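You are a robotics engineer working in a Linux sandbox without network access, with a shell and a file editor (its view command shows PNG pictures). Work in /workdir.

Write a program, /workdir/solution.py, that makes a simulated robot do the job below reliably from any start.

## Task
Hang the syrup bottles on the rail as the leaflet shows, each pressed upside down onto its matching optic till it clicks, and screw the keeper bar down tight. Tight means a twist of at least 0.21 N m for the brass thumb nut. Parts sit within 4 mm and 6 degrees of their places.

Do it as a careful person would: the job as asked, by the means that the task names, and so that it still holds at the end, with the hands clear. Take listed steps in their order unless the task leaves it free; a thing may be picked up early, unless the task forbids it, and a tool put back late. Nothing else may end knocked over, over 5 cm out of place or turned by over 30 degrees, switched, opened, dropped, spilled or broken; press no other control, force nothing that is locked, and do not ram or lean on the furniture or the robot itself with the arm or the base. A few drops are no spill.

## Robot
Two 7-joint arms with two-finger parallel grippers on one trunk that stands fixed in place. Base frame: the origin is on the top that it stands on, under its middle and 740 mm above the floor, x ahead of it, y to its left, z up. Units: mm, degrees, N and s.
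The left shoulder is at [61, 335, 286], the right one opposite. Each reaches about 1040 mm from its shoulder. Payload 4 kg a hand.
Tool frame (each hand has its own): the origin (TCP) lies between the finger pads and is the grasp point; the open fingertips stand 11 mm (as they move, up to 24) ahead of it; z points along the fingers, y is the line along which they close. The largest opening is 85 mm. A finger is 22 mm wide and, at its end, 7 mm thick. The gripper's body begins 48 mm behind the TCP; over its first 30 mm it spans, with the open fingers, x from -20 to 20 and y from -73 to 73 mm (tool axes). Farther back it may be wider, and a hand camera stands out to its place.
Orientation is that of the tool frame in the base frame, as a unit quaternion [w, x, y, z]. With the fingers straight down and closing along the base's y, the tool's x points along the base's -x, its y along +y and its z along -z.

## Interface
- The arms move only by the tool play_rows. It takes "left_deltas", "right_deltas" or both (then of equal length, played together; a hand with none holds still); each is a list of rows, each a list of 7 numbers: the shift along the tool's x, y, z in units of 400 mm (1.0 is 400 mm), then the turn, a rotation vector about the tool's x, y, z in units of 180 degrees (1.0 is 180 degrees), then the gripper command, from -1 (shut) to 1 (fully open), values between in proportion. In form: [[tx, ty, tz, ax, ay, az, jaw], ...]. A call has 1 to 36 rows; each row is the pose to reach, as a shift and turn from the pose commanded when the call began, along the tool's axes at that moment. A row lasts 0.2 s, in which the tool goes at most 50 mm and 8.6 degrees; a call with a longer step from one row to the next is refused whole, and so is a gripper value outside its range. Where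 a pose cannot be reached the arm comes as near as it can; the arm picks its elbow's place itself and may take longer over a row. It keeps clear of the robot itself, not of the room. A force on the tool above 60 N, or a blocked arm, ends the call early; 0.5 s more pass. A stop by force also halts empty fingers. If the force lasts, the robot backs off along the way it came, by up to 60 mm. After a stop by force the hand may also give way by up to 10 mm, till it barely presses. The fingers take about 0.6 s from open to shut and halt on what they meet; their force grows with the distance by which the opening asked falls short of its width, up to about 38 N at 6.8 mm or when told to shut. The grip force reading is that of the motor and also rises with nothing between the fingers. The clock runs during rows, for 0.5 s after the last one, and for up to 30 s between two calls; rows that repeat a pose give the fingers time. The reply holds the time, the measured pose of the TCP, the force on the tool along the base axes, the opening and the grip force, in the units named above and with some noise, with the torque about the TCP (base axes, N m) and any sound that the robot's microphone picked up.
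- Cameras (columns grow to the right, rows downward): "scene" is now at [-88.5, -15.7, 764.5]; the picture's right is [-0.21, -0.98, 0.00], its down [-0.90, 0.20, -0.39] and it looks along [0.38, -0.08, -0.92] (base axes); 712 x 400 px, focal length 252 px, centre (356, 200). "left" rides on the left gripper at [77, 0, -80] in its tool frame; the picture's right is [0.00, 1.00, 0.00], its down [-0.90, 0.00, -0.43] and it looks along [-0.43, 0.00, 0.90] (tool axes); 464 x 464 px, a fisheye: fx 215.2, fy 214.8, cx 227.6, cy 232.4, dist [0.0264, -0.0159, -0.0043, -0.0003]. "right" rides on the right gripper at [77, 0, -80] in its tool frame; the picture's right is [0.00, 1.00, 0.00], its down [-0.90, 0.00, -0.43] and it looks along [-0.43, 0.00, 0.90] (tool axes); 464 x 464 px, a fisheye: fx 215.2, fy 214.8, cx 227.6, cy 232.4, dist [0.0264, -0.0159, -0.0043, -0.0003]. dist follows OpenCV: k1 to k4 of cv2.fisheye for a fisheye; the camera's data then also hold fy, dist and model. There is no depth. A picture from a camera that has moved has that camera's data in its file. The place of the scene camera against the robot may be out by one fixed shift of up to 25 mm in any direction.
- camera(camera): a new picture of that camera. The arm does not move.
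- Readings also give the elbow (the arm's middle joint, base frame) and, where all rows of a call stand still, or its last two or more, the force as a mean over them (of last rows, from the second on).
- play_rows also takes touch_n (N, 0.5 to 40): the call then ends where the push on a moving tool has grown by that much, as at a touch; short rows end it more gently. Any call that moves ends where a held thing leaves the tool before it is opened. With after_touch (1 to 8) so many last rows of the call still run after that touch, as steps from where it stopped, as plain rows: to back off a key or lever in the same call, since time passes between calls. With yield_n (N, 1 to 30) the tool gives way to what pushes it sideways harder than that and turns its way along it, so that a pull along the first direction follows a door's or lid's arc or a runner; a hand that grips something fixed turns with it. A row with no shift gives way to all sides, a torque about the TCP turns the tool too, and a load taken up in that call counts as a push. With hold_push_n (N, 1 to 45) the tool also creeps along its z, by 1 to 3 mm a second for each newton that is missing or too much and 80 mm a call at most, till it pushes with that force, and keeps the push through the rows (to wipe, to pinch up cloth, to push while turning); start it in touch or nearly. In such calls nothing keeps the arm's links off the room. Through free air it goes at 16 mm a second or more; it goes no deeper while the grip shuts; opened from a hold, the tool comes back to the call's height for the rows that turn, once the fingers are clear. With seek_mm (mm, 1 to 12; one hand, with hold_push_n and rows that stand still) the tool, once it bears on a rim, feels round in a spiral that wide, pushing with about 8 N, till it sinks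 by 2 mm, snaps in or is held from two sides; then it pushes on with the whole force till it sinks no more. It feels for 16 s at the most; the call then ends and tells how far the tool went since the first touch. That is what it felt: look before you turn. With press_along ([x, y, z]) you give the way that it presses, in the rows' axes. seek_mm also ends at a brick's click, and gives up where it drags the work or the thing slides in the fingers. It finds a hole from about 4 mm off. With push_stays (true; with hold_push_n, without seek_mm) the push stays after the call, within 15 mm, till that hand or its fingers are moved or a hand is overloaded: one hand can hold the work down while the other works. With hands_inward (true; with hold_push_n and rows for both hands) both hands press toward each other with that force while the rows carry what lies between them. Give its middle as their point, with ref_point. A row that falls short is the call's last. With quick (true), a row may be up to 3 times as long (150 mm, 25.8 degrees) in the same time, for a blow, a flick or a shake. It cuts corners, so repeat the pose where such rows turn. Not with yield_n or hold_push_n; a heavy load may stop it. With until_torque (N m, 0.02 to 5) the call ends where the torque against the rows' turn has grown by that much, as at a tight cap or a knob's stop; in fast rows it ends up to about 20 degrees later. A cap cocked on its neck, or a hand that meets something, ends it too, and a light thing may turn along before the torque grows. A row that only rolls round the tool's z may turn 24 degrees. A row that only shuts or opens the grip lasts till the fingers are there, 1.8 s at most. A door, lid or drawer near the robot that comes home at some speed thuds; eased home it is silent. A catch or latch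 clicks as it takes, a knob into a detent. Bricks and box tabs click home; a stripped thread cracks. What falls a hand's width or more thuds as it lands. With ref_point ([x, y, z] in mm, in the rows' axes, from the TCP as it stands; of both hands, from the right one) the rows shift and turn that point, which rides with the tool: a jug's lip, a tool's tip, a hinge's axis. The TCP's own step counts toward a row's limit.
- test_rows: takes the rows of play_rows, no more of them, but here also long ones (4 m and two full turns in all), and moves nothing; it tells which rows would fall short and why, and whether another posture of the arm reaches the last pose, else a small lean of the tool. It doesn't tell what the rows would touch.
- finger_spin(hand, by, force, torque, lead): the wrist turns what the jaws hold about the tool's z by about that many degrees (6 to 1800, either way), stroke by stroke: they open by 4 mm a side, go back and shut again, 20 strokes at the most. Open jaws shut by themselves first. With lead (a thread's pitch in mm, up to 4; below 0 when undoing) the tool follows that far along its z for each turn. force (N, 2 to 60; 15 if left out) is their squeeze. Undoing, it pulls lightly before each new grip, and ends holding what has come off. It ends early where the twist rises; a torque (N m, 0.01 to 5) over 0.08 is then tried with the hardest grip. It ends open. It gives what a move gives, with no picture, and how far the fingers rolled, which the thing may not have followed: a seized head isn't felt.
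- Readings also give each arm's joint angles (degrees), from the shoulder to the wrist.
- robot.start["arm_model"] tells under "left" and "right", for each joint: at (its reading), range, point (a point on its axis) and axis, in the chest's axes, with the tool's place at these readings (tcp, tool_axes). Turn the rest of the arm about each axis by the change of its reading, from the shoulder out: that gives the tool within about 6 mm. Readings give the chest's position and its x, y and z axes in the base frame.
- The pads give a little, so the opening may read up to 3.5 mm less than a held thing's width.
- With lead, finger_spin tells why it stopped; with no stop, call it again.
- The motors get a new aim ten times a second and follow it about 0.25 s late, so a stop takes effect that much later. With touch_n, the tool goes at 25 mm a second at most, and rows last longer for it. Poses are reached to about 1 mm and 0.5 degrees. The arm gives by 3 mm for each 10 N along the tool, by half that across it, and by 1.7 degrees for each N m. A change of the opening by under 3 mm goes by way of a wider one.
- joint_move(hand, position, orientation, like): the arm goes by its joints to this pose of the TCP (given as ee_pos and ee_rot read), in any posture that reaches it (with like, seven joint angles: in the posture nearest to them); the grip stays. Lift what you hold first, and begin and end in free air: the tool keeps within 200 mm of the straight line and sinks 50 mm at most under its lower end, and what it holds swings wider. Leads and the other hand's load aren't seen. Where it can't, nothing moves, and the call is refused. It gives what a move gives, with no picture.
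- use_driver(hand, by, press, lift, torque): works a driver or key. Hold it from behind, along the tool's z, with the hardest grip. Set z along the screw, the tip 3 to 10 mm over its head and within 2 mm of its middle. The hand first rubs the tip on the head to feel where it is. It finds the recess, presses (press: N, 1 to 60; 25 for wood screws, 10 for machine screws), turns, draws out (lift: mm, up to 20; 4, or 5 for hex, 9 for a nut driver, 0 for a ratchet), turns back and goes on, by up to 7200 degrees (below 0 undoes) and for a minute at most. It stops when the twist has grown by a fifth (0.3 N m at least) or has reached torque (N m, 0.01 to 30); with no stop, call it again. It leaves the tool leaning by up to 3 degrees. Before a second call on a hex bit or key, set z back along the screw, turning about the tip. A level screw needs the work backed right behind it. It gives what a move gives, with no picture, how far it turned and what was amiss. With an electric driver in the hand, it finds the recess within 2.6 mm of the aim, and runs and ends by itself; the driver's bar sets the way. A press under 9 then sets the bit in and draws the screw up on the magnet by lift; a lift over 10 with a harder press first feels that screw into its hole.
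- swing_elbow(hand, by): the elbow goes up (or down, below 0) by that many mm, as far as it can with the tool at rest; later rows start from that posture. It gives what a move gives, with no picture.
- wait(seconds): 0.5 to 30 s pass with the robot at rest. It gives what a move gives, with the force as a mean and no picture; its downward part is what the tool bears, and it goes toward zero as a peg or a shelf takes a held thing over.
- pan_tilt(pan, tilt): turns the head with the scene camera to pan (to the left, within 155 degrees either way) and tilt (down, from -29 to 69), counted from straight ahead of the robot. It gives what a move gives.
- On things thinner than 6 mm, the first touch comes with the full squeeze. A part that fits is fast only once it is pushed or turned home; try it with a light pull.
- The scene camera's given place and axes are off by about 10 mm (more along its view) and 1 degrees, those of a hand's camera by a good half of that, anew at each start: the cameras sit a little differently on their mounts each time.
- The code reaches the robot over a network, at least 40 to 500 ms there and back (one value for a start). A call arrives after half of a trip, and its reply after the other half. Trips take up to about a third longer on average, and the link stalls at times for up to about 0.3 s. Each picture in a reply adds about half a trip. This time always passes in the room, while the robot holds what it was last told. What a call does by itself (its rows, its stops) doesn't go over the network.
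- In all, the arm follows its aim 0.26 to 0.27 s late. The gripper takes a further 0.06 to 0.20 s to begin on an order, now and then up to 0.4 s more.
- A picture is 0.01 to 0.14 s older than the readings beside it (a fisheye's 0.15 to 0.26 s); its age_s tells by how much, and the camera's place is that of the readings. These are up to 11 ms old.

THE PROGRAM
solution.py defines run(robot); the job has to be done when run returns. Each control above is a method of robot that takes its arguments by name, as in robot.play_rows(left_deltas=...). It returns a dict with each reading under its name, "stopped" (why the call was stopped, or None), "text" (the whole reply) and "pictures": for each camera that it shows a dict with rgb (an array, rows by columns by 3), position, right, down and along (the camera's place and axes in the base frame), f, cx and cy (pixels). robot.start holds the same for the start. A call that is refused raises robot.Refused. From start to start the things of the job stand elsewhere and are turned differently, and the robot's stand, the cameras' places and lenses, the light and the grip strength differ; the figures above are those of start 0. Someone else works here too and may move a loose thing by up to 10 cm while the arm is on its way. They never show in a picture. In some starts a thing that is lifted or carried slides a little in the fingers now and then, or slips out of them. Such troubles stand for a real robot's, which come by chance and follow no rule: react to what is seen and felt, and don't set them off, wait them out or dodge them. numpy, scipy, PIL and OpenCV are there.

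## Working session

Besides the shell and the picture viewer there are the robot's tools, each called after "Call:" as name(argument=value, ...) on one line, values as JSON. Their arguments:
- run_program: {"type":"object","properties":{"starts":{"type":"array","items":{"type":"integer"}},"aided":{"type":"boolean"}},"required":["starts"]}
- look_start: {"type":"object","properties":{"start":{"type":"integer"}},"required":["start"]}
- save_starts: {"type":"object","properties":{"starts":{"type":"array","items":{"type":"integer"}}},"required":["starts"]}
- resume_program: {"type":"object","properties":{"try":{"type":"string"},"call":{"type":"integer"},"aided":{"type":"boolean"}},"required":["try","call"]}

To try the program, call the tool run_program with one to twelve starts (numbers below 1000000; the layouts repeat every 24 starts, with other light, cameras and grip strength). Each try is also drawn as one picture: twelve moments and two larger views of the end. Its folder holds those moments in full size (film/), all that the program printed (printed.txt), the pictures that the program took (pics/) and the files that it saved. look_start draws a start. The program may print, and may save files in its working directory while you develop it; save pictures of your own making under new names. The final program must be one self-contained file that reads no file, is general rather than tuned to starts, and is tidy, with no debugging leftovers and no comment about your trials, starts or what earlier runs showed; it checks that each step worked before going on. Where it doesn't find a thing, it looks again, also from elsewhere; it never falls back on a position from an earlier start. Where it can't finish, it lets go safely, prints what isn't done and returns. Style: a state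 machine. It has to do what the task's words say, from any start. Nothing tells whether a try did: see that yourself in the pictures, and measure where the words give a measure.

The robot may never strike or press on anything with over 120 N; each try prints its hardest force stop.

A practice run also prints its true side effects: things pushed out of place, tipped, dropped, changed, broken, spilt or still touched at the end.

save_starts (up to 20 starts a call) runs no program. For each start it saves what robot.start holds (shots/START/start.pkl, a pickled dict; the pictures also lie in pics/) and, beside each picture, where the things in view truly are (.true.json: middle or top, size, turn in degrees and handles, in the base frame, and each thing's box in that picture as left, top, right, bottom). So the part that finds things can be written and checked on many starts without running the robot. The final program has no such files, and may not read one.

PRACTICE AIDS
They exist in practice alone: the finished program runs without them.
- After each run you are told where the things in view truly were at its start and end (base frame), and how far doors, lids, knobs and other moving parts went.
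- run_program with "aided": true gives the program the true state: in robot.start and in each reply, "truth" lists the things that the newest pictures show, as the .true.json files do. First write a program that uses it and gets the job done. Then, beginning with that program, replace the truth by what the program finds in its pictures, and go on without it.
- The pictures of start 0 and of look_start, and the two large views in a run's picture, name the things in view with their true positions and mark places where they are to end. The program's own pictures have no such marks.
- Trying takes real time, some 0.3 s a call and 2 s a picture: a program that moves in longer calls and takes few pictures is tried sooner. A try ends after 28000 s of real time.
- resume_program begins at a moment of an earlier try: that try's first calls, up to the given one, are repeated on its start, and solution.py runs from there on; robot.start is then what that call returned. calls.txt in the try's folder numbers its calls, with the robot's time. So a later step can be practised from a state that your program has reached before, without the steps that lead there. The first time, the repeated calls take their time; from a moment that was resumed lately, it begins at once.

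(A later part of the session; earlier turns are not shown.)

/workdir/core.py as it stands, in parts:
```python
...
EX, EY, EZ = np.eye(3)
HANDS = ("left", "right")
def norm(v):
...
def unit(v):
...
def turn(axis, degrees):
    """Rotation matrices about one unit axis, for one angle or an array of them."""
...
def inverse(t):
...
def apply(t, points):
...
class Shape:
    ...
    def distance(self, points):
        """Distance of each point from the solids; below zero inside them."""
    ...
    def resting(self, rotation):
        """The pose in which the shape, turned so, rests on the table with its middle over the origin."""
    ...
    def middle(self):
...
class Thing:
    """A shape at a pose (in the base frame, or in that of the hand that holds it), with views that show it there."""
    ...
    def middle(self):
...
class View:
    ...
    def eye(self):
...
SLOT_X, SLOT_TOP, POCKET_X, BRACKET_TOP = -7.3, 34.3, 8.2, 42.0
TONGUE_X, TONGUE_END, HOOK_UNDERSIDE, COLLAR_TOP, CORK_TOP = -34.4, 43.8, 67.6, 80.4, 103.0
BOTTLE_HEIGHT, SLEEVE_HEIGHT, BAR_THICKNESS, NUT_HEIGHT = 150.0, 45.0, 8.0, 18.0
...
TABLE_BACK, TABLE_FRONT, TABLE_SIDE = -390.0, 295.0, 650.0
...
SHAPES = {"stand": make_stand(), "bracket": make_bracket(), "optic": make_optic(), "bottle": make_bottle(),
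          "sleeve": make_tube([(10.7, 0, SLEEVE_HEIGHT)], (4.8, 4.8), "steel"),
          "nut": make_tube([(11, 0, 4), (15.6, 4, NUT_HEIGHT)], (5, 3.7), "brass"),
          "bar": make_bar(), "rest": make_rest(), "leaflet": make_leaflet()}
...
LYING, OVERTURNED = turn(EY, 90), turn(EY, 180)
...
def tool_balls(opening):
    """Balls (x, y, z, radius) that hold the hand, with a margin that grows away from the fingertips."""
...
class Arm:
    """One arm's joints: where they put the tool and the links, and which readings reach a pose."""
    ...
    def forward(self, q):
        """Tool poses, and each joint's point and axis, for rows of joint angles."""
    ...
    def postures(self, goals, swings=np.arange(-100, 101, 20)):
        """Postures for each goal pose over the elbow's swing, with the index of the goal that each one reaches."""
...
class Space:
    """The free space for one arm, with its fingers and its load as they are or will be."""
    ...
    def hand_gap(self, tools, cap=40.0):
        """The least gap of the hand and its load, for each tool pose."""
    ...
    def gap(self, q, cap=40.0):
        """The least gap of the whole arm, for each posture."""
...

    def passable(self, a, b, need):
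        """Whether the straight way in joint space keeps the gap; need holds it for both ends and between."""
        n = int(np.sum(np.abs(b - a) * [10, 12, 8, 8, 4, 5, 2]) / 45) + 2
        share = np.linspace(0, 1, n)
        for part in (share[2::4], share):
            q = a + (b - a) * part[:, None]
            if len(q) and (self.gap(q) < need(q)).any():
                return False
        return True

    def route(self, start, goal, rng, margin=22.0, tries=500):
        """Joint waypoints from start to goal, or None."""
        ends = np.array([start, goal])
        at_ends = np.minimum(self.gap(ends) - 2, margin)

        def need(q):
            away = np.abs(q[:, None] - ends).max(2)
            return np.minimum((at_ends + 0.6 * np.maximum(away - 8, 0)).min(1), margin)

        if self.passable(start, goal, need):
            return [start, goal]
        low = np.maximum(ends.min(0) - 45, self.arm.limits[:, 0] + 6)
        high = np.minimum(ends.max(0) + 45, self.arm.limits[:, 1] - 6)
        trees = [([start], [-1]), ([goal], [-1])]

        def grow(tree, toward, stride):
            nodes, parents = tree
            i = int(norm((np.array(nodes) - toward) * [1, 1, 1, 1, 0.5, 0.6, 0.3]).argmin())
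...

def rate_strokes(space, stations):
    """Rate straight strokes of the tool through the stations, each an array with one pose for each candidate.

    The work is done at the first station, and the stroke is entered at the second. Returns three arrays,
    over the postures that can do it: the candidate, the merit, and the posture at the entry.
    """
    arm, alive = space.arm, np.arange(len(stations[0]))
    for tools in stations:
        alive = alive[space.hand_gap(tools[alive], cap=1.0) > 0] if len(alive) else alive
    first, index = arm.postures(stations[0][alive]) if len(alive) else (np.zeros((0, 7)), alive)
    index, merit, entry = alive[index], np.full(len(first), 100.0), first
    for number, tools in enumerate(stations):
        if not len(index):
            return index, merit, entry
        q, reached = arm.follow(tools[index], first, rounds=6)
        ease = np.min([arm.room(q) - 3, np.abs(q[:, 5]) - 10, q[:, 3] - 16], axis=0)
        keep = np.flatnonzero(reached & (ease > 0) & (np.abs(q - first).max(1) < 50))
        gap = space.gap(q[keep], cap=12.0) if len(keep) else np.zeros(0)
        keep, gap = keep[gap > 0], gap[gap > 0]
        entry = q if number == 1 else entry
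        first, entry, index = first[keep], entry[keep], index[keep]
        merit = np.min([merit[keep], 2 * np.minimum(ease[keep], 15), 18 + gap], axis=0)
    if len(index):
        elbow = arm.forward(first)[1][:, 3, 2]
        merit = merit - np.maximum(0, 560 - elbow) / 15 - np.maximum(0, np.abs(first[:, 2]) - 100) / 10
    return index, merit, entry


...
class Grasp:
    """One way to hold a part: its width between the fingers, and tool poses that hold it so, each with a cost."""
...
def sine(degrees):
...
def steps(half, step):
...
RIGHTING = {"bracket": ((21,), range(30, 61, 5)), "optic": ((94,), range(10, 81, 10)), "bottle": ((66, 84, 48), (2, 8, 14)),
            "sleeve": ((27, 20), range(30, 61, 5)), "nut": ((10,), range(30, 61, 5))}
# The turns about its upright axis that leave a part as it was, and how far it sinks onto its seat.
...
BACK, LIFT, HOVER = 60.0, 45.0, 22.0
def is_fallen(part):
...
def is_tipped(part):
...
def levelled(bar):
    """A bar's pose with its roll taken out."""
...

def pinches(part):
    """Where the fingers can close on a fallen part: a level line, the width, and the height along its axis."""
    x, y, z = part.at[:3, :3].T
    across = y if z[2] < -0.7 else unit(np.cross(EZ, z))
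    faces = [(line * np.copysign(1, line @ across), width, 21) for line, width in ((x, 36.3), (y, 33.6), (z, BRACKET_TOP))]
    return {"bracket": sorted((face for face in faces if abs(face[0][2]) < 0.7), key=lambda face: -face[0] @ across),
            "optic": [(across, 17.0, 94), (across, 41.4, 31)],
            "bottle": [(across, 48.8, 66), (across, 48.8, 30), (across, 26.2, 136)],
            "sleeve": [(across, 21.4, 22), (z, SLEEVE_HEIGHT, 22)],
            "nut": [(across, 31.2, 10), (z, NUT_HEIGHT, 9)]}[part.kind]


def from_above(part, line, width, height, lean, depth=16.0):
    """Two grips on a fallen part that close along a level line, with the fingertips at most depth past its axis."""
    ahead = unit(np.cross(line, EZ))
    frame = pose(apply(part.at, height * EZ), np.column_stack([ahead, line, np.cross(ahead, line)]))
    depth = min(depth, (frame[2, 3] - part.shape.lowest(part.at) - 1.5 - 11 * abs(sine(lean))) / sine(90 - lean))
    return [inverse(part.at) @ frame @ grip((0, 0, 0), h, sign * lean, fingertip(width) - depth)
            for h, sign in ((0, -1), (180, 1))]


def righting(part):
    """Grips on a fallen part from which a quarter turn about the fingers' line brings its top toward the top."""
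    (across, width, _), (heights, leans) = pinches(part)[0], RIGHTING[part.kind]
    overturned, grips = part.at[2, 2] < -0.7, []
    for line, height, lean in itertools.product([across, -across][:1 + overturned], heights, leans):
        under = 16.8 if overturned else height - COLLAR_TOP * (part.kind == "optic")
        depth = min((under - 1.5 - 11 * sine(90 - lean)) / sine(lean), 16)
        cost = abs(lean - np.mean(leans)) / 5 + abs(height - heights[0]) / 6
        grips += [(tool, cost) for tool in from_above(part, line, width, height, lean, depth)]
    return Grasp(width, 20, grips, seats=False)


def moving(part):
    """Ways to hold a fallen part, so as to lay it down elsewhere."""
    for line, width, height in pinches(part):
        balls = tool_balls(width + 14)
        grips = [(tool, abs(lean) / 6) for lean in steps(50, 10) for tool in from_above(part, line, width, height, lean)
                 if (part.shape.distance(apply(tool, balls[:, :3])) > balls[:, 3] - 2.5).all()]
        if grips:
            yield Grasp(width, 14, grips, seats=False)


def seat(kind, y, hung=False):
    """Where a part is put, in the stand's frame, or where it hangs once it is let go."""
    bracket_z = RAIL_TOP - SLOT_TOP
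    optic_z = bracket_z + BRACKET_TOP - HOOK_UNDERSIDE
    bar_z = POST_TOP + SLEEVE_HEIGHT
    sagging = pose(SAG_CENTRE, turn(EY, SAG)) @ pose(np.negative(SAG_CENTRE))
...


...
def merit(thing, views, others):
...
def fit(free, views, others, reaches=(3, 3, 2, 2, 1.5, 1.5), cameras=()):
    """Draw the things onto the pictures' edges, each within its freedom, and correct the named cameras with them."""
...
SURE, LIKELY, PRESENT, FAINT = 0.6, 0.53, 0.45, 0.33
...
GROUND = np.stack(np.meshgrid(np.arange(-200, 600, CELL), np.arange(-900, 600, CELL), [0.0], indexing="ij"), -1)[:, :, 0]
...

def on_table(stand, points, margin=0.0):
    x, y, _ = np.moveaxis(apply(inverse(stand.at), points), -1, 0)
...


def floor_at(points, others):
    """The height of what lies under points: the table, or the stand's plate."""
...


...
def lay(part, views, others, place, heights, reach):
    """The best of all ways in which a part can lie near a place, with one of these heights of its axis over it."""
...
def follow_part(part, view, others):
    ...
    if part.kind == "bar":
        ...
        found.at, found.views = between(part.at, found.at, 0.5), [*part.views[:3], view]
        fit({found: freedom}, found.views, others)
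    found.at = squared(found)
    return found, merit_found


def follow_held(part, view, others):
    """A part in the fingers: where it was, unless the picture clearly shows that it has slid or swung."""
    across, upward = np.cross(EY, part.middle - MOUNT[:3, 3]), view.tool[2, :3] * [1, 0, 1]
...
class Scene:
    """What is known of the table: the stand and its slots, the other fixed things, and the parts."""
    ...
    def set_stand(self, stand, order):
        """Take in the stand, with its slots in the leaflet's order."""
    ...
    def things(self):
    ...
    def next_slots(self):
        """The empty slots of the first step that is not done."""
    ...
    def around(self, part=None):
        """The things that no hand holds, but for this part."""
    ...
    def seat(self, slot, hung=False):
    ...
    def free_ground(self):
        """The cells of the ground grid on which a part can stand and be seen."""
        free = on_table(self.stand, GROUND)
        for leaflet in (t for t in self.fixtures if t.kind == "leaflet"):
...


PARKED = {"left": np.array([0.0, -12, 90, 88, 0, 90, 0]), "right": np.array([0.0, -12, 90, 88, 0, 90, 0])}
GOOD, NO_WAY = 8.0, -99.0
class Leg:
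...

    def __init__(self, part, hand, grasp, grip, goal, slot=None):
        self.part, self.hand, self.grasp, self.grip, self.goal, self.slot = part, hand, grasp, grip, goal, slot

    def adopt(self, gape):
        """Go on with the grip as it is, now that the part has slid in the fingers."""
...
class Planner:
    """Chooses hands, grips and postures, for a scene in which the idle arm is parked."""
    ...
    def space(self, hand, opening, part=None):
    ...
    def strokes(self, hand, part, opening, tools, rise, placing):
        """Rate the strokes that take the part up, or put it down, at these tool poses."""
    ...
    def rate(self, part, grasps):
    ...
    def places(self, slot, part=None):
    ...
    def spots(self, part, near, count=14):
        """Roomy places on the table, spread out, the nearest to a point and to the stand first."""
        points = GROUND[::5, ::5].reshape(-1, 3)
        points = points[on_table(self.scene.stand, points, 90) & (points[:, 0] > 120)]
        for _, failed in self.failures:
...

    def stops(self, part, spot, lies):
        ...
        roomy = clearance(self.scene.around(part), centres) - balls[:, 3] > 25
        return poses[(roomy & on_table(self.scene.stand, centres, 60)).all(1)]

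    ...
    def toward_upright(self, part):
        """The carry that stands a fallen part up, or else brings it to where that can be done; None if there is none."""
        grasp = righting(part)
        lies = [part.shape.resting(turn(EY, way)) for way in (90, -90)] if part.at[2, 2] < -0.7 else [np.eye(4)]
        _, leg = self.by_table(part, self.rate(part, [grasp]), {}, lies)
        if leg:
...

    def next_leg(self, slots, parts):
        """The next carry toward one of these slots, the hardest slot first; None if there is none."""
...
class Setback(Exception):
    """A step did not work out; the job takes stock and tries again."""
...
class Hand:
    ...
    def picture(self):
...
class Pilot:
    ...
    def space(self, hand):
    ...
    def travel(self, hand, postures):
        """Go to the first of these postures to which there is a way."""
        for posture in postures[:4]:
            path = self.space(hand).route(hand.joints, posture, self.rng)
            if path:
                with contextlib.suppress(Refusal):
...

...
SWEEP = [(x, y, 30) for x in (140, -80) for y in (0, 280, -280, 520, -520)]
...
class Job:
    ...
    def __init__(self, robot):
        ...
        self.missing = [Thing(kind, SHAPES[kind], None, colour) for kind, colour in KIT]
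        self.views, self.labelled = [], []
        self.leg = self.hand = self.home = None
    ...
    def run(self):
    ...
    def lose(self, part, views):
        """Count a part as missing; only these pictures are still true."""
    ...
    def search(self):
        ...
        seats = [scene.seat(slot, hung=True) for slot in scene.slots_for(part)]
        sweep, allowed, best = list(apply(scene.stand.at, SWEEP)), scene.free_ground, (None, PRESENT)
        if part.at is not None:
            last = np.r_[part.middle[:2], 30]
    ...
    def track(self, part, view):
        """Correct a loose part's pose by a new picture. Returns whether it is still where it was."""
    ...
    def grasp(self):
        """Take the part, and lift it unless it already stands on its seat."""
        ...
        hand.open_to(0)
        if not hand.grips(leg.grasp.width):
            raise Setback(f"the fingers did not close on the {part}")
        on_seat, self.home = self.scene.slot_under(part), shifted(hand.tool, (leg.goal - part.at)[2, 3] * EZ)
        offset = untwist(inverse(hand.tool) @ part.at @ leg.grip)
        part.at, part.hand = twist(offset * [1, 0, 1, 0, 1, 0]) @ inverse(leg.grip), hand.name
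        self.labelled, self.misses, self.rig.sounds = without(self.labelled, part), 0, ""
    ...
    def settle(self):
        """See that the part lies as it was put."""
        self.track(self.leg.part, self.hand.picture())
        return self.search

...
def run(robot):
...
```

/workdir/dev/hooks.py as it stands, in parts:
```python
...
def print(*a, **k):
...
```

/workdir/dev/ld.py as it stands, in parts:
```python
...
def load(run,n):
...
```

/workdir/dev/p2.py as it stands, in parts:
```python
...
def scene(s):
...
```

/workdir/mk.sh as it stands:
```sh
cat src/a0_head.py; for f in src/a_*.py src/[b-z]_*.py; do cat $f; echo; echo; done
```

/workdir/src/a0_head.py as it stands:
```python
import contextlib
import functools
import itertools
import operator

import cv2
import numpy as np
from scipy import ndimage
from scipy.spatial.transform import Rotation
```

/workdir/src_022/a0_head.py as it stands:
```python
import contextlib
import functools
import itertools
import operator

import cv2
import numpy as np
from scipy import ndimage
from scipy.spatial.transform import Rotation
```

View /workdir/v/a.png

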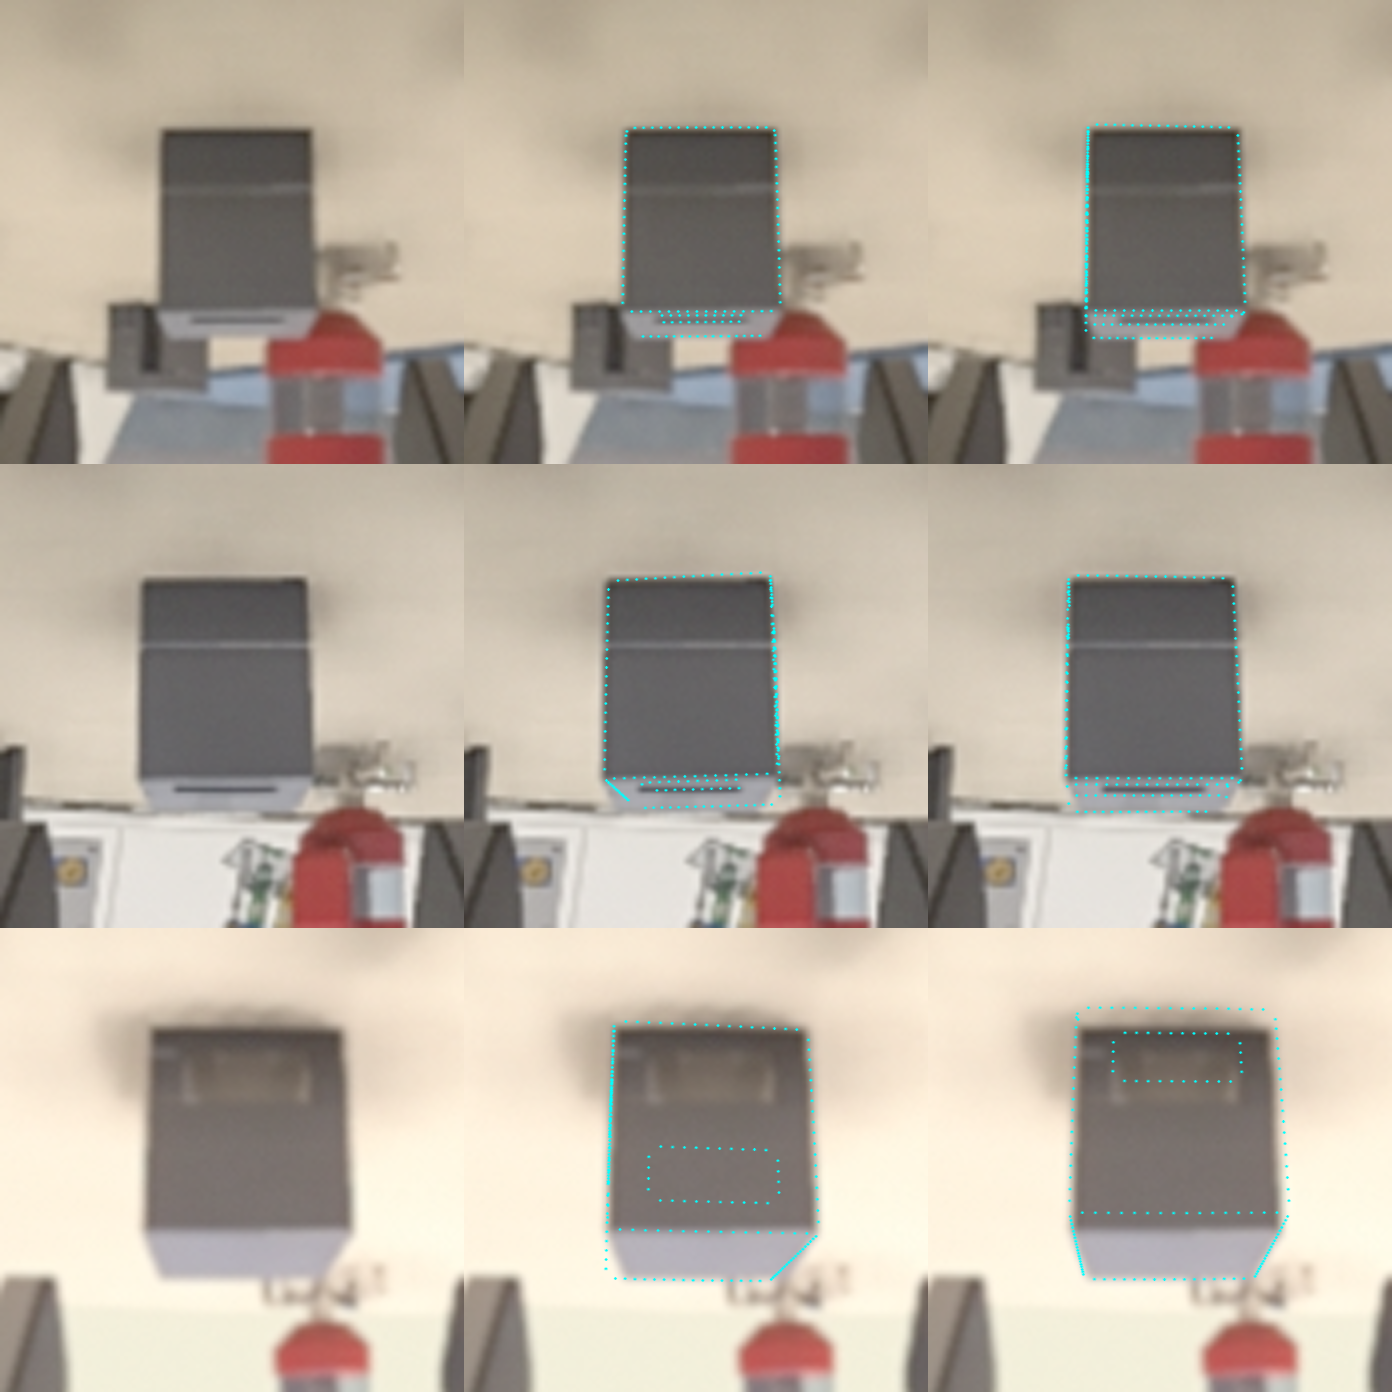

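```bash
cd /workdir; ls runs/022_start13/state_* | tail -3; ./lg 022_start13 345 700 140 | grep -v "^ #[0-9]* {\|sight\|follow_held\|proud" | head -60; cat dev/p3.py | head -60
```

```text
runs/022_start13/state_495.pkl
runs/022_start13/state_55.pkl
runs/022_start13/state_86.pkl
PRINT Trouble: test drop.
PRINT The red bottle has left the fingers.
 #352 pic left ([279.0, 19.0, 75.0], -82.0, 180, [0.0, 150.0])
 label red bottle -78.7 0.00
 find red bottle 0.67 [354.9 -267.9 24.2] z [1.9 9.8 0.]
 #356 pic left ([356.0, -268.0, 25.0], -10.0, 90, [-1.0, 52.0])
 label red bottle -26.0 0.00
 find red bottle 0.75 [356.5 -267.6 25.] z [1.8 9.8 0.1]
 #360 pic left ([356.0, -268.0, 25.0], -10.0, 90, [-1.0, 52.0])
 label red bottle -48.6 0.00
 find red bottle 0.75 [356.4 -267.4 25.] z [1.8 9.8 0.1]
approach #360 t=767 yellow bottle left None z [0. 0. -10.]
 #366 pic left ([279.0, 19.0, 75.0], -82.0, 180, [0.0, 150.0])
 follow_part yellow bottle 0.62 change [0.1 0.1 -0. -0. 0. -0.]
carry #370 t=818
 #373 pic left ([280.0, 120.0, 119.0], 0.0, 180, [44.0, 194.0])
 #379 pic left ([280.0, 120.0, 75.0], 0.0, 180, [0.0, 150.0])
 follow_part yellow bottle 0.61 change [-4.1 0.5 0. 0. 0. -0.]
read_label #379 t=832
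 #384 pic left ([280.0, 120.0, 75.0], 0.0, 180, [0.0, 150.0])
 follow_part yellow bottle 0.72 change [3.2 -0.5 0. 0. 0. 0.]
 label yellow bottle 2.0 1.58
 #392 pic right ([280.0, 120.0, 75.0], 0.0, 180, [0.0, 150.0])
 follow_part yellow bottle 0.64 change [0.2 -0.1 0. 0. 0. -0.]
 label yellow bottle -2.0 1.01
approach #392 t=894 yellow bottle left yellow bottle z [-7.5 -6.4 1.8]
 #403 pic left ([280.0, 120.0, 75.0], 0.0, 180, [0.0, 150.0])
 follow_part yellow bottle 0.62 change [0. -0.3 0. 0. 0. -0.]
carry #407 t=956
 refused joint_move joint_move was refused: it found no way there; nothing moved [32.2 69.4 -20.8 85. 102.8 -86.5 148.3] from [17.7 60.7 -38
 #412 pic left ([204.0, -241.0, 220.0], 90.0, 3, [144.0, 296.0])
 #415 pic left ([208.0, -239.0, 207.0], 90.0, 3, [131.0, 283.0])
 #428 pic left ([207.0, -240.0, 175.0], 90.0, 4, [98.0, 251.0])
 seated 0.68
approach #428 t=991 green bottle left None z [0. 0. -10.]
 #436 pic left ([179.0, 30.0, 75.0], -94.0, 180, [0.0, 150.0])
 follow_part green bottle 0.58 change [-0.1 -0.3 -0. -0. 0. -0.]
 label green bottle -140.7 0.01
 find green bottle 0.56 [175.2 28.8 76.] z [0. 0. 10.]
carry #440 t=1048
 #443 pic left ([180.0, 60.0, 121.0], -60.0, 180, [46.0, 196.0])
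 #449 pic left ([179.0, 60.0, 75.0], -60.0, 180, [0.0, 150.0])
 follow_part green bottle 0.56 change [-4.3 -1.2 0. 0. 0. 0.]
 label green bottle -81.7 0.00
 find green bottle 0.53 [176.4 57.2 76.] z [0. 0. 10.]
read_label #449 t=1060
 #453 pic left ([179.0, 60.0, 75.0], -60.0, 180, [0.0, 150.0])
 follow_part green bottle 0.66 change [3.9 0.5 0. 0. 0. -0.]
 label green bottle -60.0 1.07
 #461 pic right ([179.0, 60.0, 75.0], -60.0, 180, [0.0, 150.0])
 follow_part green bottle 0.66 change [-0.2 0.4 0. 0. 0. 0.]
 label green bottle -58.0 0.68
approach #461 t=1122 green bottle left green bottle z [-9.4 -3.4 0.8]
 #470 pic left ([179.0, 60.0, 75.0], -60.0, 180, [0.0, 150.0])
 follow_part green bottle 0.63 change [0.1 -0.2 0. 0. 0. 0.]
carry #474 t=1176
 #479 pic left ([206.0, -152.0, 219.0], 90.0, 3, [142.0, 295.0])
 #482 pic left ([207.0, -152.0, 207.0], 90.0, 3, [131.0, 283.0])
 #495 pic left ([207.0, -152.0, 175.0], 90.0, 4, [98.0, 251.0])
 seated 0.61
# fallen parts: can the planner right them?
from dev.p2 import *
def desc(leg):
    z=leg.goal[:3,2]; return f"{leg.hand[0].upper()}{'*' if leg.slot else '~'}{z[2]:+.0f}"
def trial(s,kind,rng):
    d=pickle.load(open(f'shots/{s}/start.pkl','rb')); S=scene(s); P=Planner(S,{h:Arm(h,d) for h in HANDS})
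    while S.next_slots[0].kind!=kind:
        sl=S.next_slots[0]; sl.part=[p for p in S.loose if (p.kind,p.colour)==(sl.kind,sl.colour)][0]; sl.part.at=S.seat(sl,True)
    part=rng.choice([p for p in S.loose if p.kind==kind]); k=rng.integers(len(LIES[kind]))
    while True:
        xy=apply(S.stand.at,(rng.uniform(-100,270),rng.uniform(-450,450),0))
        part.at=upright(*xy[:2],0,rng.uniform(0,360))@LIES[kind][k]; b=np.array(LOAD_BALLS[kind],float)
        gap=(clearance(S.around(part),apply(part.at,b[:,:3]))-b[:,3]).min()
        if gap>-2 and S.free_ground[int((xy[0]+200)/4),int((xy[1]+900)/4)]: break
    t0=time.process_time(); out=[]; m0=part.middle
    while len(out)<6:
        leg=P.next_leg(S.next_slots,[part])
        if leg is None: out.append('FAIL'); break
        out.append(desc(leg)); part.at=leg.goal
        if not is_fallen(part): break
    print(s,kind,k,apply(inverse(S.stand.at),m0)[:2].round(),'gap %.0f'%gap,' '.join(out),'%.0fs'%(time.process_time()-t0),flush=True)
if __name__=='__main__':
    rng=np.random.default_rng(int(sys.argv[1]))
    for kind in sys.argv[3:]:
        for i in range(int(sys.argv[2])): trial(int(rng.choice([0,1,2,3,5,6,7,8,10,11,15,20])),kind,rng)
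```

```bash
cd /workdir; cat > dev/p4.py <<'P'
from dev.ld import *
import sys
def state(run,n):
    d=pickle.load(open(f'runs/{run}/state_{n}.pkl','rb')); S=Scene()
    T=[Thing(k,SHAPES[k],at,c) for k,at,c in d['things']]
    S.set_stand(T[0],{'green':88.0,'yellow':0.0,'red':-88.0})
    S.fixtures+=[t for t in T if t.kind in('leaflet','rest')]; S.parts=[t for t in T if t.kind not in('stand','leaflet','rest')]
    keys={(k,y):i for k,y,_,i in d['slots']}; S.slots=[s for s in S.slots if (s.kind,s.y) in keys]
    for s in S.slots: s.part=None if keys[s.kind,s.y] is None else S.parts[keys[s.kind,s.y]]
    st=pickle.load(open(f'shots/{int(run.split("start")[1])%24}/start.pkl','rb'))
    return S,Planner(S,{h:Arm(h,st) for h in HANDS})
if __name__=='__main__':
    S,P=state('022_start13',495)
    for t in S.things[4:]: print(t,t.middle.round(),end='; ')
    p=[p for p in S.loose if p.kind=='bottle'][0]; print()
    for g in [righting(p),*moving(p)]:
        print(g.width,len(g.grips),{h:(m>NO_WAY).sum() for (h,_),m in P.rate(p,[g]).items()}, 'hand gaps',P.space('left',g.opening,p).hand_gap(p.at@g.grips).max())
    print(P.spots(p,p.middle))
    print({k[0]:m.max() for k,m in P.places(S.next_slots[0],p).items()})
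P
python -m dev.p4
```

```text
stand [ 180. -240.  138.]; leaflet [ -35. -625.  129.]; rest [ 400. -241.    6.]; green bottle [ 206. -152.  174.]; yellow bottle [ 206. -240.  174.]; green optic [ 192. -152.   72.]; yellow optic [ 192. -240.   72.]; red optic [ 192. -328.   72.]; bar [ 400. -241.   15.]; bracket [ 157. -240.   67.]; bracket [ 157. -152.   67.]; bracket [ 157. -328.   67.]; nut [  76. -126.    9.]; nut [349.  13.   9.]; sleeve [ 279. -123.   23.]; sleeve [ 449. -188.   23.]; red bottle [ 356. -267.   25.]; 
48.8 18 {'left': np.int64(0), 'right': np.int64(0)} hand gaps -6.151333502401712
48.8 21 {'left': np.int64(0), 'right': np.int64(0)} hand gaps -7.582086241180917
48.8 19 {'left': np.int64(0), 'right': np.int64(0)} hand gaps -2.675079392530165
26.2 19 {'left': np.int64(0), 'right': np.int64(0)} hand gaps -7.1788771802325595
[array([ 320., -500.,    0.]), array([ 260., -540.,    0.]), array([ 180., -540.,    0.]), array([ 380., -540.,    0.]), array([220.,  60.,   0.]), array([ 320., -580.,    0.]), array([ 220., -600.,    0.]), array([160., 100.,   0.]), array([260., 120.,   0.]), array([ 380., -620.,    0.]), array([ 280., -640.,    0.]), array([340., 140.,   0.]), array([ 180., -660.,    0.]), array([200., 160.,   0.])]
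{'left': np.float64(-99.0), 'right': np.float64(-99.0)}
```

```bash
cd /workdir; head -5 runs/021_start62/calls.txt | cut -c1-250; sed -n 41,46p runs/021_start62/calls.txt | cut -c1-250; cat dev/p2.py | head -60
```

```text
1 3.8 s joint_move
2 6.6 s joint_move
3 8.7 s joint_move
4 10.7 s joint_move
5 11.9 s wait
41 99.9 s play_rows
42 102.1 s joint_move
43 104.7 s joint_move
44 105.8 s wait
45 106.1 s camera
46 107.3 s play_rows
from core import *
from dev.p1 import world
import pickle,time,sys,os
def scene(s):
    S=Scene(); f=f'dev/scenes/{s}.pkl'; W=world(s)
    if os.path.exists(f): fx=[Thing(k,SHAPES[k],at,c) for k,at,c in pickle.load(open(f,'rb')) if k in('stand','leaflet')]
    else:
        xy={22:(180,-40)}.get(s,(180,-240)); fx=[Thing('stand',SHAPES['stand'],upright(*xy))]
        fx.append(Thing('leaflet',SHAPES['leaflet'],upright(60,-615 if s!=22 else -450,6.8,10 if s!=22 else 0)@pose((-60*(s==22),0,0),turn(EY,-30))))
    S.set_stand(fx[0],{'green':88.,'yellow':0.,'red':-88.}); S.fixtures+=fx[1:]+[Thing('rest',SHAPES['rest'],fx[0].at@upright(220,0))]
    for w in W:
        if w.kind not in('optic','bottle'): w.colour=None
    S.parts=W; return S
def desc(leg):
    g=leg.goal@leg.grip; z=g[:3,2]
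    return f"{leg.part.kind[:3]}{'' if not leg.slot else int(leg.slot.y)}{'~' if not leg.slot else ''}{leg.hand[0].upper()}{leg.merit[0]:.0f}/{leg.merit[1]:.0f}"
def play(s):
    d=pickle.load(open(f'shots/{s}/start.pkl','rb')); S=scene(s); P=Planner(S,{h:Arm(h,d) for h in HANDS}); out=[]; t0=time.time()
    while S.next_slots and len(out)<30:
        slots=S.next_slots; parts=[p for p in S.loose if p.kind==slots[0].kind]
        leg=P.next_leg(slots,parts)
        if leg is None:
            sl=slots[0]; out.append(f'FAIL:{sl}'); sl.part=[p for p in parts if p.colour==sl.colour][0]; sl.part.at=S.seat(sl); continue
        out.append(desc(leg)); leg.part.at=leg.goal
        if leg.slot: leg.slot.part=leg.part
    print(s,f'{time.time()-t0:.0f}s',' '.join(out),flush=True)
if __name__=='__main__':
    for s in map(int,sys.argv[1:]): play(s)
```

```bash
cd /workdir; cat > /tmp/e6.py <<'P'
from dev.ed import *
# fence
cut('i_find','def on_table(','def floor_at','''def inset(stand, points):
    """How far points lie inside the edges of the table on which the stand is."""
    x, y, _ = np.moveaxis(apply(inverse(stand.at), points), -1, 0)
    return np.min([x - TABLE_BACK, TABLE_FRONT - x, TABLE_SIDE - np.abs(y)], axis=0)


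''')
sub('k_scene','on_table(self.stand, GROUND)','inset(self.stand, GROUND) > 0')
sub('l_planner','on_table(self.scene.stand, points, 90)','(inset(self.scene.stand, points) > 90)')
sub('l_planner','on_table(self.scene.stand, centres, 60)','(inset(self.scene.stand, centres) > 60)')
cut('f_plan','    def passable(','        if self.passable(start','''    def route(self, start, goal, rng, stand=None):
        """Joint waypoints from start to goal, or None. Given the stand, the tool keeps over its table."""
        def margins(q):
            return np.column_stack([self.gap(q), inset(stand, self.arm.forward(q)[0][:, :3, 3]) if stand else 0 * q[:, 0]])

        ends, wanted = np.array([start, goal]), np.array([22.0, 90.0 if stand else -1.0])
        at_ends = margins(ends) - [2, 8]

        def passable(a, b):
            share = np.linspace(0, 1, int(np.abs(b - a) @ [10, 12, 8, 8, 4, 5, 2] / 45) + 2)[:, None]
            for q in (a + (b - a) * share[2::4], a + (b - a) * share):
                away = np.maximum(np.abs(q[:, None] - ends).max(2) - 8, 0)[..., None]
                if len(q) and (margins(q) < np.minimum((at_ends + away * [0.6, 1.0]).min(1), wanted)).any():
                    return False
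            return True

        return [start, goal] if passable(start, goal) else connect(start, goal, self.arm.limits, passable, rng)


def connect(start, goal, limits, passable, rng, tries=500):
    """A way between two postures, from two random trees that grow toward each other; None if they do not meet."""
    low = np.maximum(np.minimum(start, goal) - 45, limits[:, 0] + 6)
    high = np.minimum(np.maximum(start, goal) + 45, limits[:, 1] - 6)
    trees = [[[start]], [[goal]]]

    def grow(tree, toward, stride):
        branch = tree[norm((np.array([branch[-1] for branch in tree]) - toward) * [1, 1, 1, 1, 0.5, 0.6, 0.3]).argmin()]
        step = toward - branch[-1]
        new = branch[-1] + step * min(1, stride / (np.abs(step).max() + 1e-9))
        if not passable(branch[-1], new):
            return False
        tree.append([*branch, new])
        return True

    for attempt in range(tries):
        one, other = trees[attempt % 2], trees[1 - attempt % 2]
        if grow(one, rng.uniform(low, high), rng.uniform(15, 60)) and grow(other, one[-1][-1], 360):
            return shortened(shortened(trees[0][-1] + trees[1][-1][-2::-1], passable)[::-1], passable)[::-1]
    return None


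def shortened(path, passable):
    """A way with its corners cut."""
    path = [p for a, b in zip(path, path[1:]) for p in (a, (a + b) / 2)] + path[-1:]
    kept = [0]
    while kept[-1] < len(path) - 1:
        i = kept[-1]
        kept.append(next(j for j in range(len(path) - 1, i, -1) if j == i + 1 or passable(path[i], path[j])))
    return [path[i] for i in kept]


@@''')
cut('f_plan','@@','def rate_strokes','')
cut('n_pilot','        """Go to the first of these','            if path:','''        """Go to the first of these postures to which there is a way; with a load, over the table if that can be done."""
        for stand, posture in itertools.product([self.scene.stand] * hand.loaded + [None], postures[:4]):
            path = self.space(hand).route(hand.joints, posture, self.rng, stand)
''')
# grips
sub('g_grasp','"nut": ((10,), range','"nut": ((16,), range')
cut('g_grasp','def pinches(','def from_above','''def is_overturned(part):
    return part.at[2, 2] < -0.7


def pinches(part):
    """Where the fingers can close on a fallen part: a level line, the width, and the height along its axis."""
    x, y, z = part.at[:3, :3].T
    across = y if is_overturned(part) else unit(np.cross(EZ, z))
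    faces = [(line * np.copysign(1, line @ across), width, 21) for line, width in ((x, 36.3), (y, 33.6), (z, BRACKET_TOP))]
    options = {"bracket": sorted(faces, key=lambda face: -face[0] @ across),
               "optic": [(across, 17.0, 94), (across, 41.4, 31), (across, 41.4, 58)],
               "bottle": [(across, 48.8, height) for height in (66, 30, 90)] + [(across, 26.2, 136)],
               "sleeve": [(across, 21.4, 22), (z, SLEEVE_HEIGHT, 22)],
               "nut": [(across, 31.2, 10), (z, NUT_HEIGHT, 9)]}[part.kind]
    return [option for option in options if abs(option[0][2]) < 0.7]


''')
cut('g_grasp','def righting(','def seat(','''def righting(part):
    """Grips on a fallen part for a quarter turn about the fingers' line, and the ways it then stands or lies."""
    (across, width, _), (heights, leans) = pinches(part)[0], RIGHTING[part.kind]
    rolls, lies, grips = [0], [np.eye(4)], []
    if is_overturned(part):
        rolls, heights = range(0, 360, 30 if part.kind == "nut" else 180), [2 * part.shape.middle[2] - heights[0]]
        lies = [part.shape.resting(LYING @ turn(EZ, roll)) for roll in rolls]
    for line, height, lean in itertools.product(turn(EZ, rolls) @ across, heights, leans):
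        under = 15.6 if is_overturned(part) else height - COLLAR_TOP * (part.kind == "optic")
        depth = min((under - 1.5 - 11 * sine(90 - lean)) / sine(lean), 16)
        cost = abs(lean - np.mean(leans)) / 5 + abs(height - heights[0]) / 6
        grips += [(tool, cost) for tool in from_above(part, line, width, height, lean, depth)]
    return Grasp(width, 20, grips, seats=False), lies


def moving(part):
    """Ways to hold a fallen part, so as to lay it down elsewhere."""
    for line, width, height in pinches(part):
        balls = tool_balls(width + 12)
        grips = [(tool, abs(lean) / 6 + (16 - depth) / 2) for lean in steps(50, 10) for depth in (16, 8, 3)
                 for tool in from_above(part, line, width, height, lean, depth)
                 if (part.shape.distance(apply(tool, balls[:, :3])) > balls[:, 3] - 2.5).all()]
        if grips:
            yield Grasp(width, 12, grips, seats=False)


''')
sub('l_planner','''        grasp = righting(part)
        lies = [part.shape.resting(turn(EY, way)) for way in (90, -90)] if part.at[2, 2] < -0.7 else [np.eye(4)]
''','''        grasp, lies = righting(part)
''')
sub('l_planner','''part, hand, grasp, grip, goal, slot

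''','''part, hand, grasp, grip, goal, slot
        self.rough = bool(part.hand) or is_fallen(part)

''')
sub('p_job','''        """See that the part lies as it was put."""
        self.track(self.leg.part, self.hand.picture())
''','''        """See that the part lies as it was put; after a rough carry, find anew how it lies."""
        if self.leg.rough:
            self.lose(self.leg.part, [self.hand.picture()])
        else:
            self.track(self.leg.part, self.hand.picture())
''')
sub('i_find','''        fit({found: freedom}, found.views, others)
    found.at''','''        fit({found: freedom}, found.views, others)
    if is_fallen(part) or part.kind == "nut":
        views = [view, *part.views[:2]]
        other, merit_other = lay(part, views, others, found.middle, part.shape.middle[2:], 6)
        if merit_other > merit(found, views, others) + 0.05:
            found, merit_found = other, merit(other, [view], others)
    found.at''')
# mirages
sub('p_job','self.views, self.labelled = [], []','self.views, self.labelled, self.empty_places = [], [], []')
sub('p_job','''        if not hand.grips(leg.grasp.width):
            raise Setback(f"the fingers did not close on the {part}")
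''','''        if not hand.grips(leg.grasp.width):
            self.empty_places += [part.middle] * (not hand.loaded)
            self.lose(part, [])
            raise Setback(f"the fingers did not close on the {part}")
''')
sub('p_job','''        sweep, allowed, best = list(apply(scene.stand.at, SWEEP)), scene.free_ground, (None, PRESENT)
''','''        sweep, best = list(apply(scene.stand.at, SWEEP)), (None, PRESENT)
        allowed = scene.free_ground & (sum(norm((GROUND - place)[..., :2]) < 25 for place in self.empty_places) < 2)
''')
P
PYTHONPATH=. python /tmp/e6.py; sh mk.sh > core.py; python dev/lint.py core.py | tail -5; grep -n "on_table" core.py dev/*.py | head; sed -i 's/for g in \[righting(p),/for g in [righting(p)[0],/' dev/p4.py; python -m dev.p4 | tail -8 | cut -c1-200; cat > dev/p5.py <<'P'
# offline carries: how the load travels
from dev.p2 import *
from multiprocessing import Pool
def play(s):
    d=pickle.load(open(f'shots/{s}/start.pkl','rb')); S=scene(s); A={h:Arm(h,d) for h in HANDS}; P=Planner(S,A); out=[]; rng=np.random.default_rng(0)
    while S.next_slots and len(out)<30:
        slots=S.next_slots; parts=[p for p in S.loose if p.kind==slots[0].kind]
        for p in parts:
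            if is_tipped(p): p.at=levelled(p)
        leg=P.next_leg(slots,parts)
        if leg is None: out.append('FAIL'); break
        p,h=leg.part,leg.hand; arm=A[h]
        i,m,q=P.strokes(h,p,leg.grasp.opening,(p.at@leg.grip)[None],LIFT,True); q0=q[m.argmax()]
        i,m,q=P.strokes(h,p,leg.grasp.opening,(leg.goal@leg.grip)[None],leg.rise,True); q=q[np.argsort(np.abs(q-q0)@[1,1,1,1,.6,.6,.3]/60-m)]
        o=HANDS[h=='left']; sp=Space(arm,S.around(p),A[o].balls(PARKED[o],85),S.wall,leg.grasp.width,(p.kind,inverse(leg.grip))); r=[]
        for st in (None,S.stand):
            t0=time.process_time(); path=None
            for g in q[:4]:
                path=sp.route(q0,g,rng,st)
                if path: break
            if not path: r.append('none %.0fs'%(time.process_time()-t0)); continue
            Q=np.vstack([np.linspace(a,b,30) for a,b in zip(path,path[1:])]); X=apply(arm.forward(Q)[0],apply(inverse(leg.grip),p.shape.middle)[None])[:,0]
            r.append('n%d in%4.0f z%4.0f len%5.0f %.0fs'%(len(path),inset(S.stand,X).min(),X[:,2].max(),norm(np.diff(X,axis=0)).sum(),time.process_time()-t0))
        out.append(f"{s} {p.kind:8}{h[0]}{'*' if leg.slot else '~'} from {inset(S.stand,p.middle):4.0f} "+' | '.join(r)); p.at=leg.goal
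        if leg.slot: leg.slot.part=p
    return '\n'.join(out)
if __name__=='__main__':
    with Pool(2) as p:
        for l in p.imap(play,map(int,sys.argv[1:])): print(l,flush=True)
P
export OMP_NUM_THREADS=1 OPENBLAS_NUM_THREADS=1; time python -m dev.p5 1 2
```

```text
undefined set()
unused []
long lines 27 max 130
dev/c6.py:10:    allowed=on_table(st,GROUND); W=world(s%24); parts=[]
stand [ 180. -240.  138.]; leaflet [ -35. -625.  129.]; rest [ 400. -241.    6.]; green bottle [ 206. -152.  174.]; yellow bottle [ 206. -240.  174.]; green optic [ 192. -152.   72.]; yellow optic [ 1
48.8 18 {'left': np.int64(0), 'right': np.int64(0)} hand gaps -6.151333502401712
48.8 65 {'left': np.int64(8), 'right': np.int64(14)} hand gaps 4.791627004858487
48.8 59 {'left': np.int64(10), 'right': np.int64(26)} hand gaps 4.848460773047574
48.8 64 {'left': np.int64(12), 'right': np.int64(16)} hand gaps 5.0061792629787405
26.2 57 {'left': np.int64(10), 'right': np.int64(14)} hand gaps 4.0573321508785725
[array([ 320., -500.,    0.]), array([ 260., -540.,    0.]), array([ 180., -540.,    0.]), array([ 380., -540.,    0.]), array([220.,  60.,   0.]), array([ 320., -580.,    0.]), array([ 220., -600.,  
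{'left': np.float64(-99.0), 'right': np.float64(-99.0)}
1 bracket l~ from  195 n3 in -94 z 174 len  680 0s | n4 in  93 z 108 len  445 1s
1 bracket r* from   94 n3 in -67 z 185 len  851 0s | n4 in  94 z 178 len  835 0s
1 bracket l* from  129 n3 in 129 z 132 len  220 0s | n3 in 129 z 123 len  199 0s
1 bracket r~ from  307 n4 in -88 z 210 len 1507 0s | n5 in 106 z 340 len 1178 1s
1 bracket l* from  153 n3 in  74 z 379 len 1003 0s | n4 in 112 z 157 len  501 0s
1 optic   r* from  183 n3 in  12 z 266 len  790 0s | n4 in 130 z 181 len  449 0s
1 optic   r* from   84 n2 in  75 z 118 len  454 0s | n3 in  82 z 118 len  441 0s
1 optic   r~ from  179 n2 in 139 z  97 len   75 0s | n2 in 139 z  97 len   75 0s
1 optic   r* from  139 n3 in 139 z 118 len  362 0s | n4 in 139 z 118 len  325 0s
1 bottle  r~ from  234 n2 in 234 z 121 len   40 0s | n2 in 234 z 121 len   40 0s
1 bottle  l* from  250 n4 in 188 z 261 len  629 0s | n4 in 128 z 231 len  707 1s
1 bottle  l~ from  187 n4 in -43 z 288 len 1005 0s | n4 in  73 z 493 len 1293 0s
1 bottle  l* from  214 n3 in 178 z 289 len  541 0s | n3 in 179 z 256 len  455 0s
1 bottle  l~ from  333 n2 in 294 z 121 len   49 0s | n2 in 294 z 121 len   49 0s
1 bottle  l* from  294 n4 in  55 z 219 len  555 0s | n3 in 112 z 347 len  632 0s
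1 sleeve  r* from  106 n2 in  66 z 320 len  607 0s | n3 in  96 z 320 len  616 0s
1 sleeve  l* from   39 n3 in  39 z 393 len  769 0s | n3 in  39 z 319 len  426 0s
1 bar     r* from   51 n3 in  41 z 301 len  487 0s | n3 in  51 z 350 len  606 0s
1 nut     r* from  168 n2 in 135 z 306 len  493 0s | n2 in 135 z 306 len  493 0s
1 nut     l* from  272 n4 in 237 z 327 len  405 0s | n4 in 260 z 306 len  437 0s
2 bracket r~ from  222 n2 in 210 z  66 len   41 0s | n2 in 210 z  66 len   41 0s
2 bracket r* from  210 n3 in -58 z 283 len  915 0s | n4 in 120 z 252 len  742 0s
2 bracket l* from  211 n3 in 205 z 123 len  174 0s | n3 in 211 z 192 len  238 0s
2 bracket l* from  142 n3 in 106 z 245 len  483 0s | n3 in 142 z 342 len  546 0s
2 optic   r* from  107 n3 in  63 z 118 len  400 0s | n3 in 107 z 247 len  630 0s
2 optic   r* from  189 n3 in  70 z 127 len  571 0s | n3 in 131 z 118 len  486 0s
2 optic   r* from  235 n3 in 162 z 118 len  313 0s | n3 in 179 z 118 len  291 0s
2 bottle  r~ from  215 n2 in 215 z 121 len  109 0s | n2 in 215 z 121 len  109 0s
2 bottle  l* from  290 n4 in   2 z 219 len  918 0s | n5 in 111 z 412 len  945 1s
2 bottle  r~ from  141 n3 in  57 z 185 len  633 0s | n3 in 141 z 180 len  294 0s
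2 bottle  l* from  290 n4 in 237 z 391 len  648 0s | n4 in 185 z 359 len  696 0s
2 bottle  r~ from  233 n2 in 233 z 123 len  155 0s | n2 in 233 z 123 len  155 0s
2 bottle  l* from  290 n4 in 189 z 323 len  505 0s | n3 in 102 z 274 len  548 0s
2 sleeve  r* from  182 n2 in  74 z 319 len  683 0s | n3 in 100 z 360 len  757 0s
2 sleeve  l* from  204 n3 in 104 z 442 len  625 0s | n3 in  95 z 319 len  926 0s
2 bar     r* from   78 n3 in  78 z 335 len  489 0s | n3 in  78 z 461 len  711 0s
2 nut     r* from  121 n2 in  72 z 306 len  611 0s | n3 in  98 z 309 len  652 0s
2 nut     l* from  189 n3 in 125 z 388 len  567 0s | n3 in 141 z 398 len  633 0s
real	2m17.599s
user	3m30.645s
sys	0m35.535s
```

```bash
cd /workdir && ls && wc -l src/* && sh mk.sh > core.py && python dev/lint.py core.py | tail -5
```

```text
core.py
dev
dev.sh
lg
lgn
log.txt
mk.sh
pics
res.sh
runs
shots
solution.py
src
src_021
src_022
start0
tru.py
v
    10 src/a0_head.py
    70 src/a_math.py
   135 src/b_shape.py
   213 src/c_view.py
   192 src/d_parts.py
   135 src/e_arm.py
   131 src/f_plan.py
   151 src/g_grasp.py
    93 src/h_fit.py
   310 src/i_find.py
    76 src/k_scene.py
   193 src/l_planner.py
   144 src/m_rig.py
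    98 src/n_pilot.py
   385 src/p_job.py
     2 src/z_run.py
  2338 total
undefined set()
unused []
long lines 27 max 130
```

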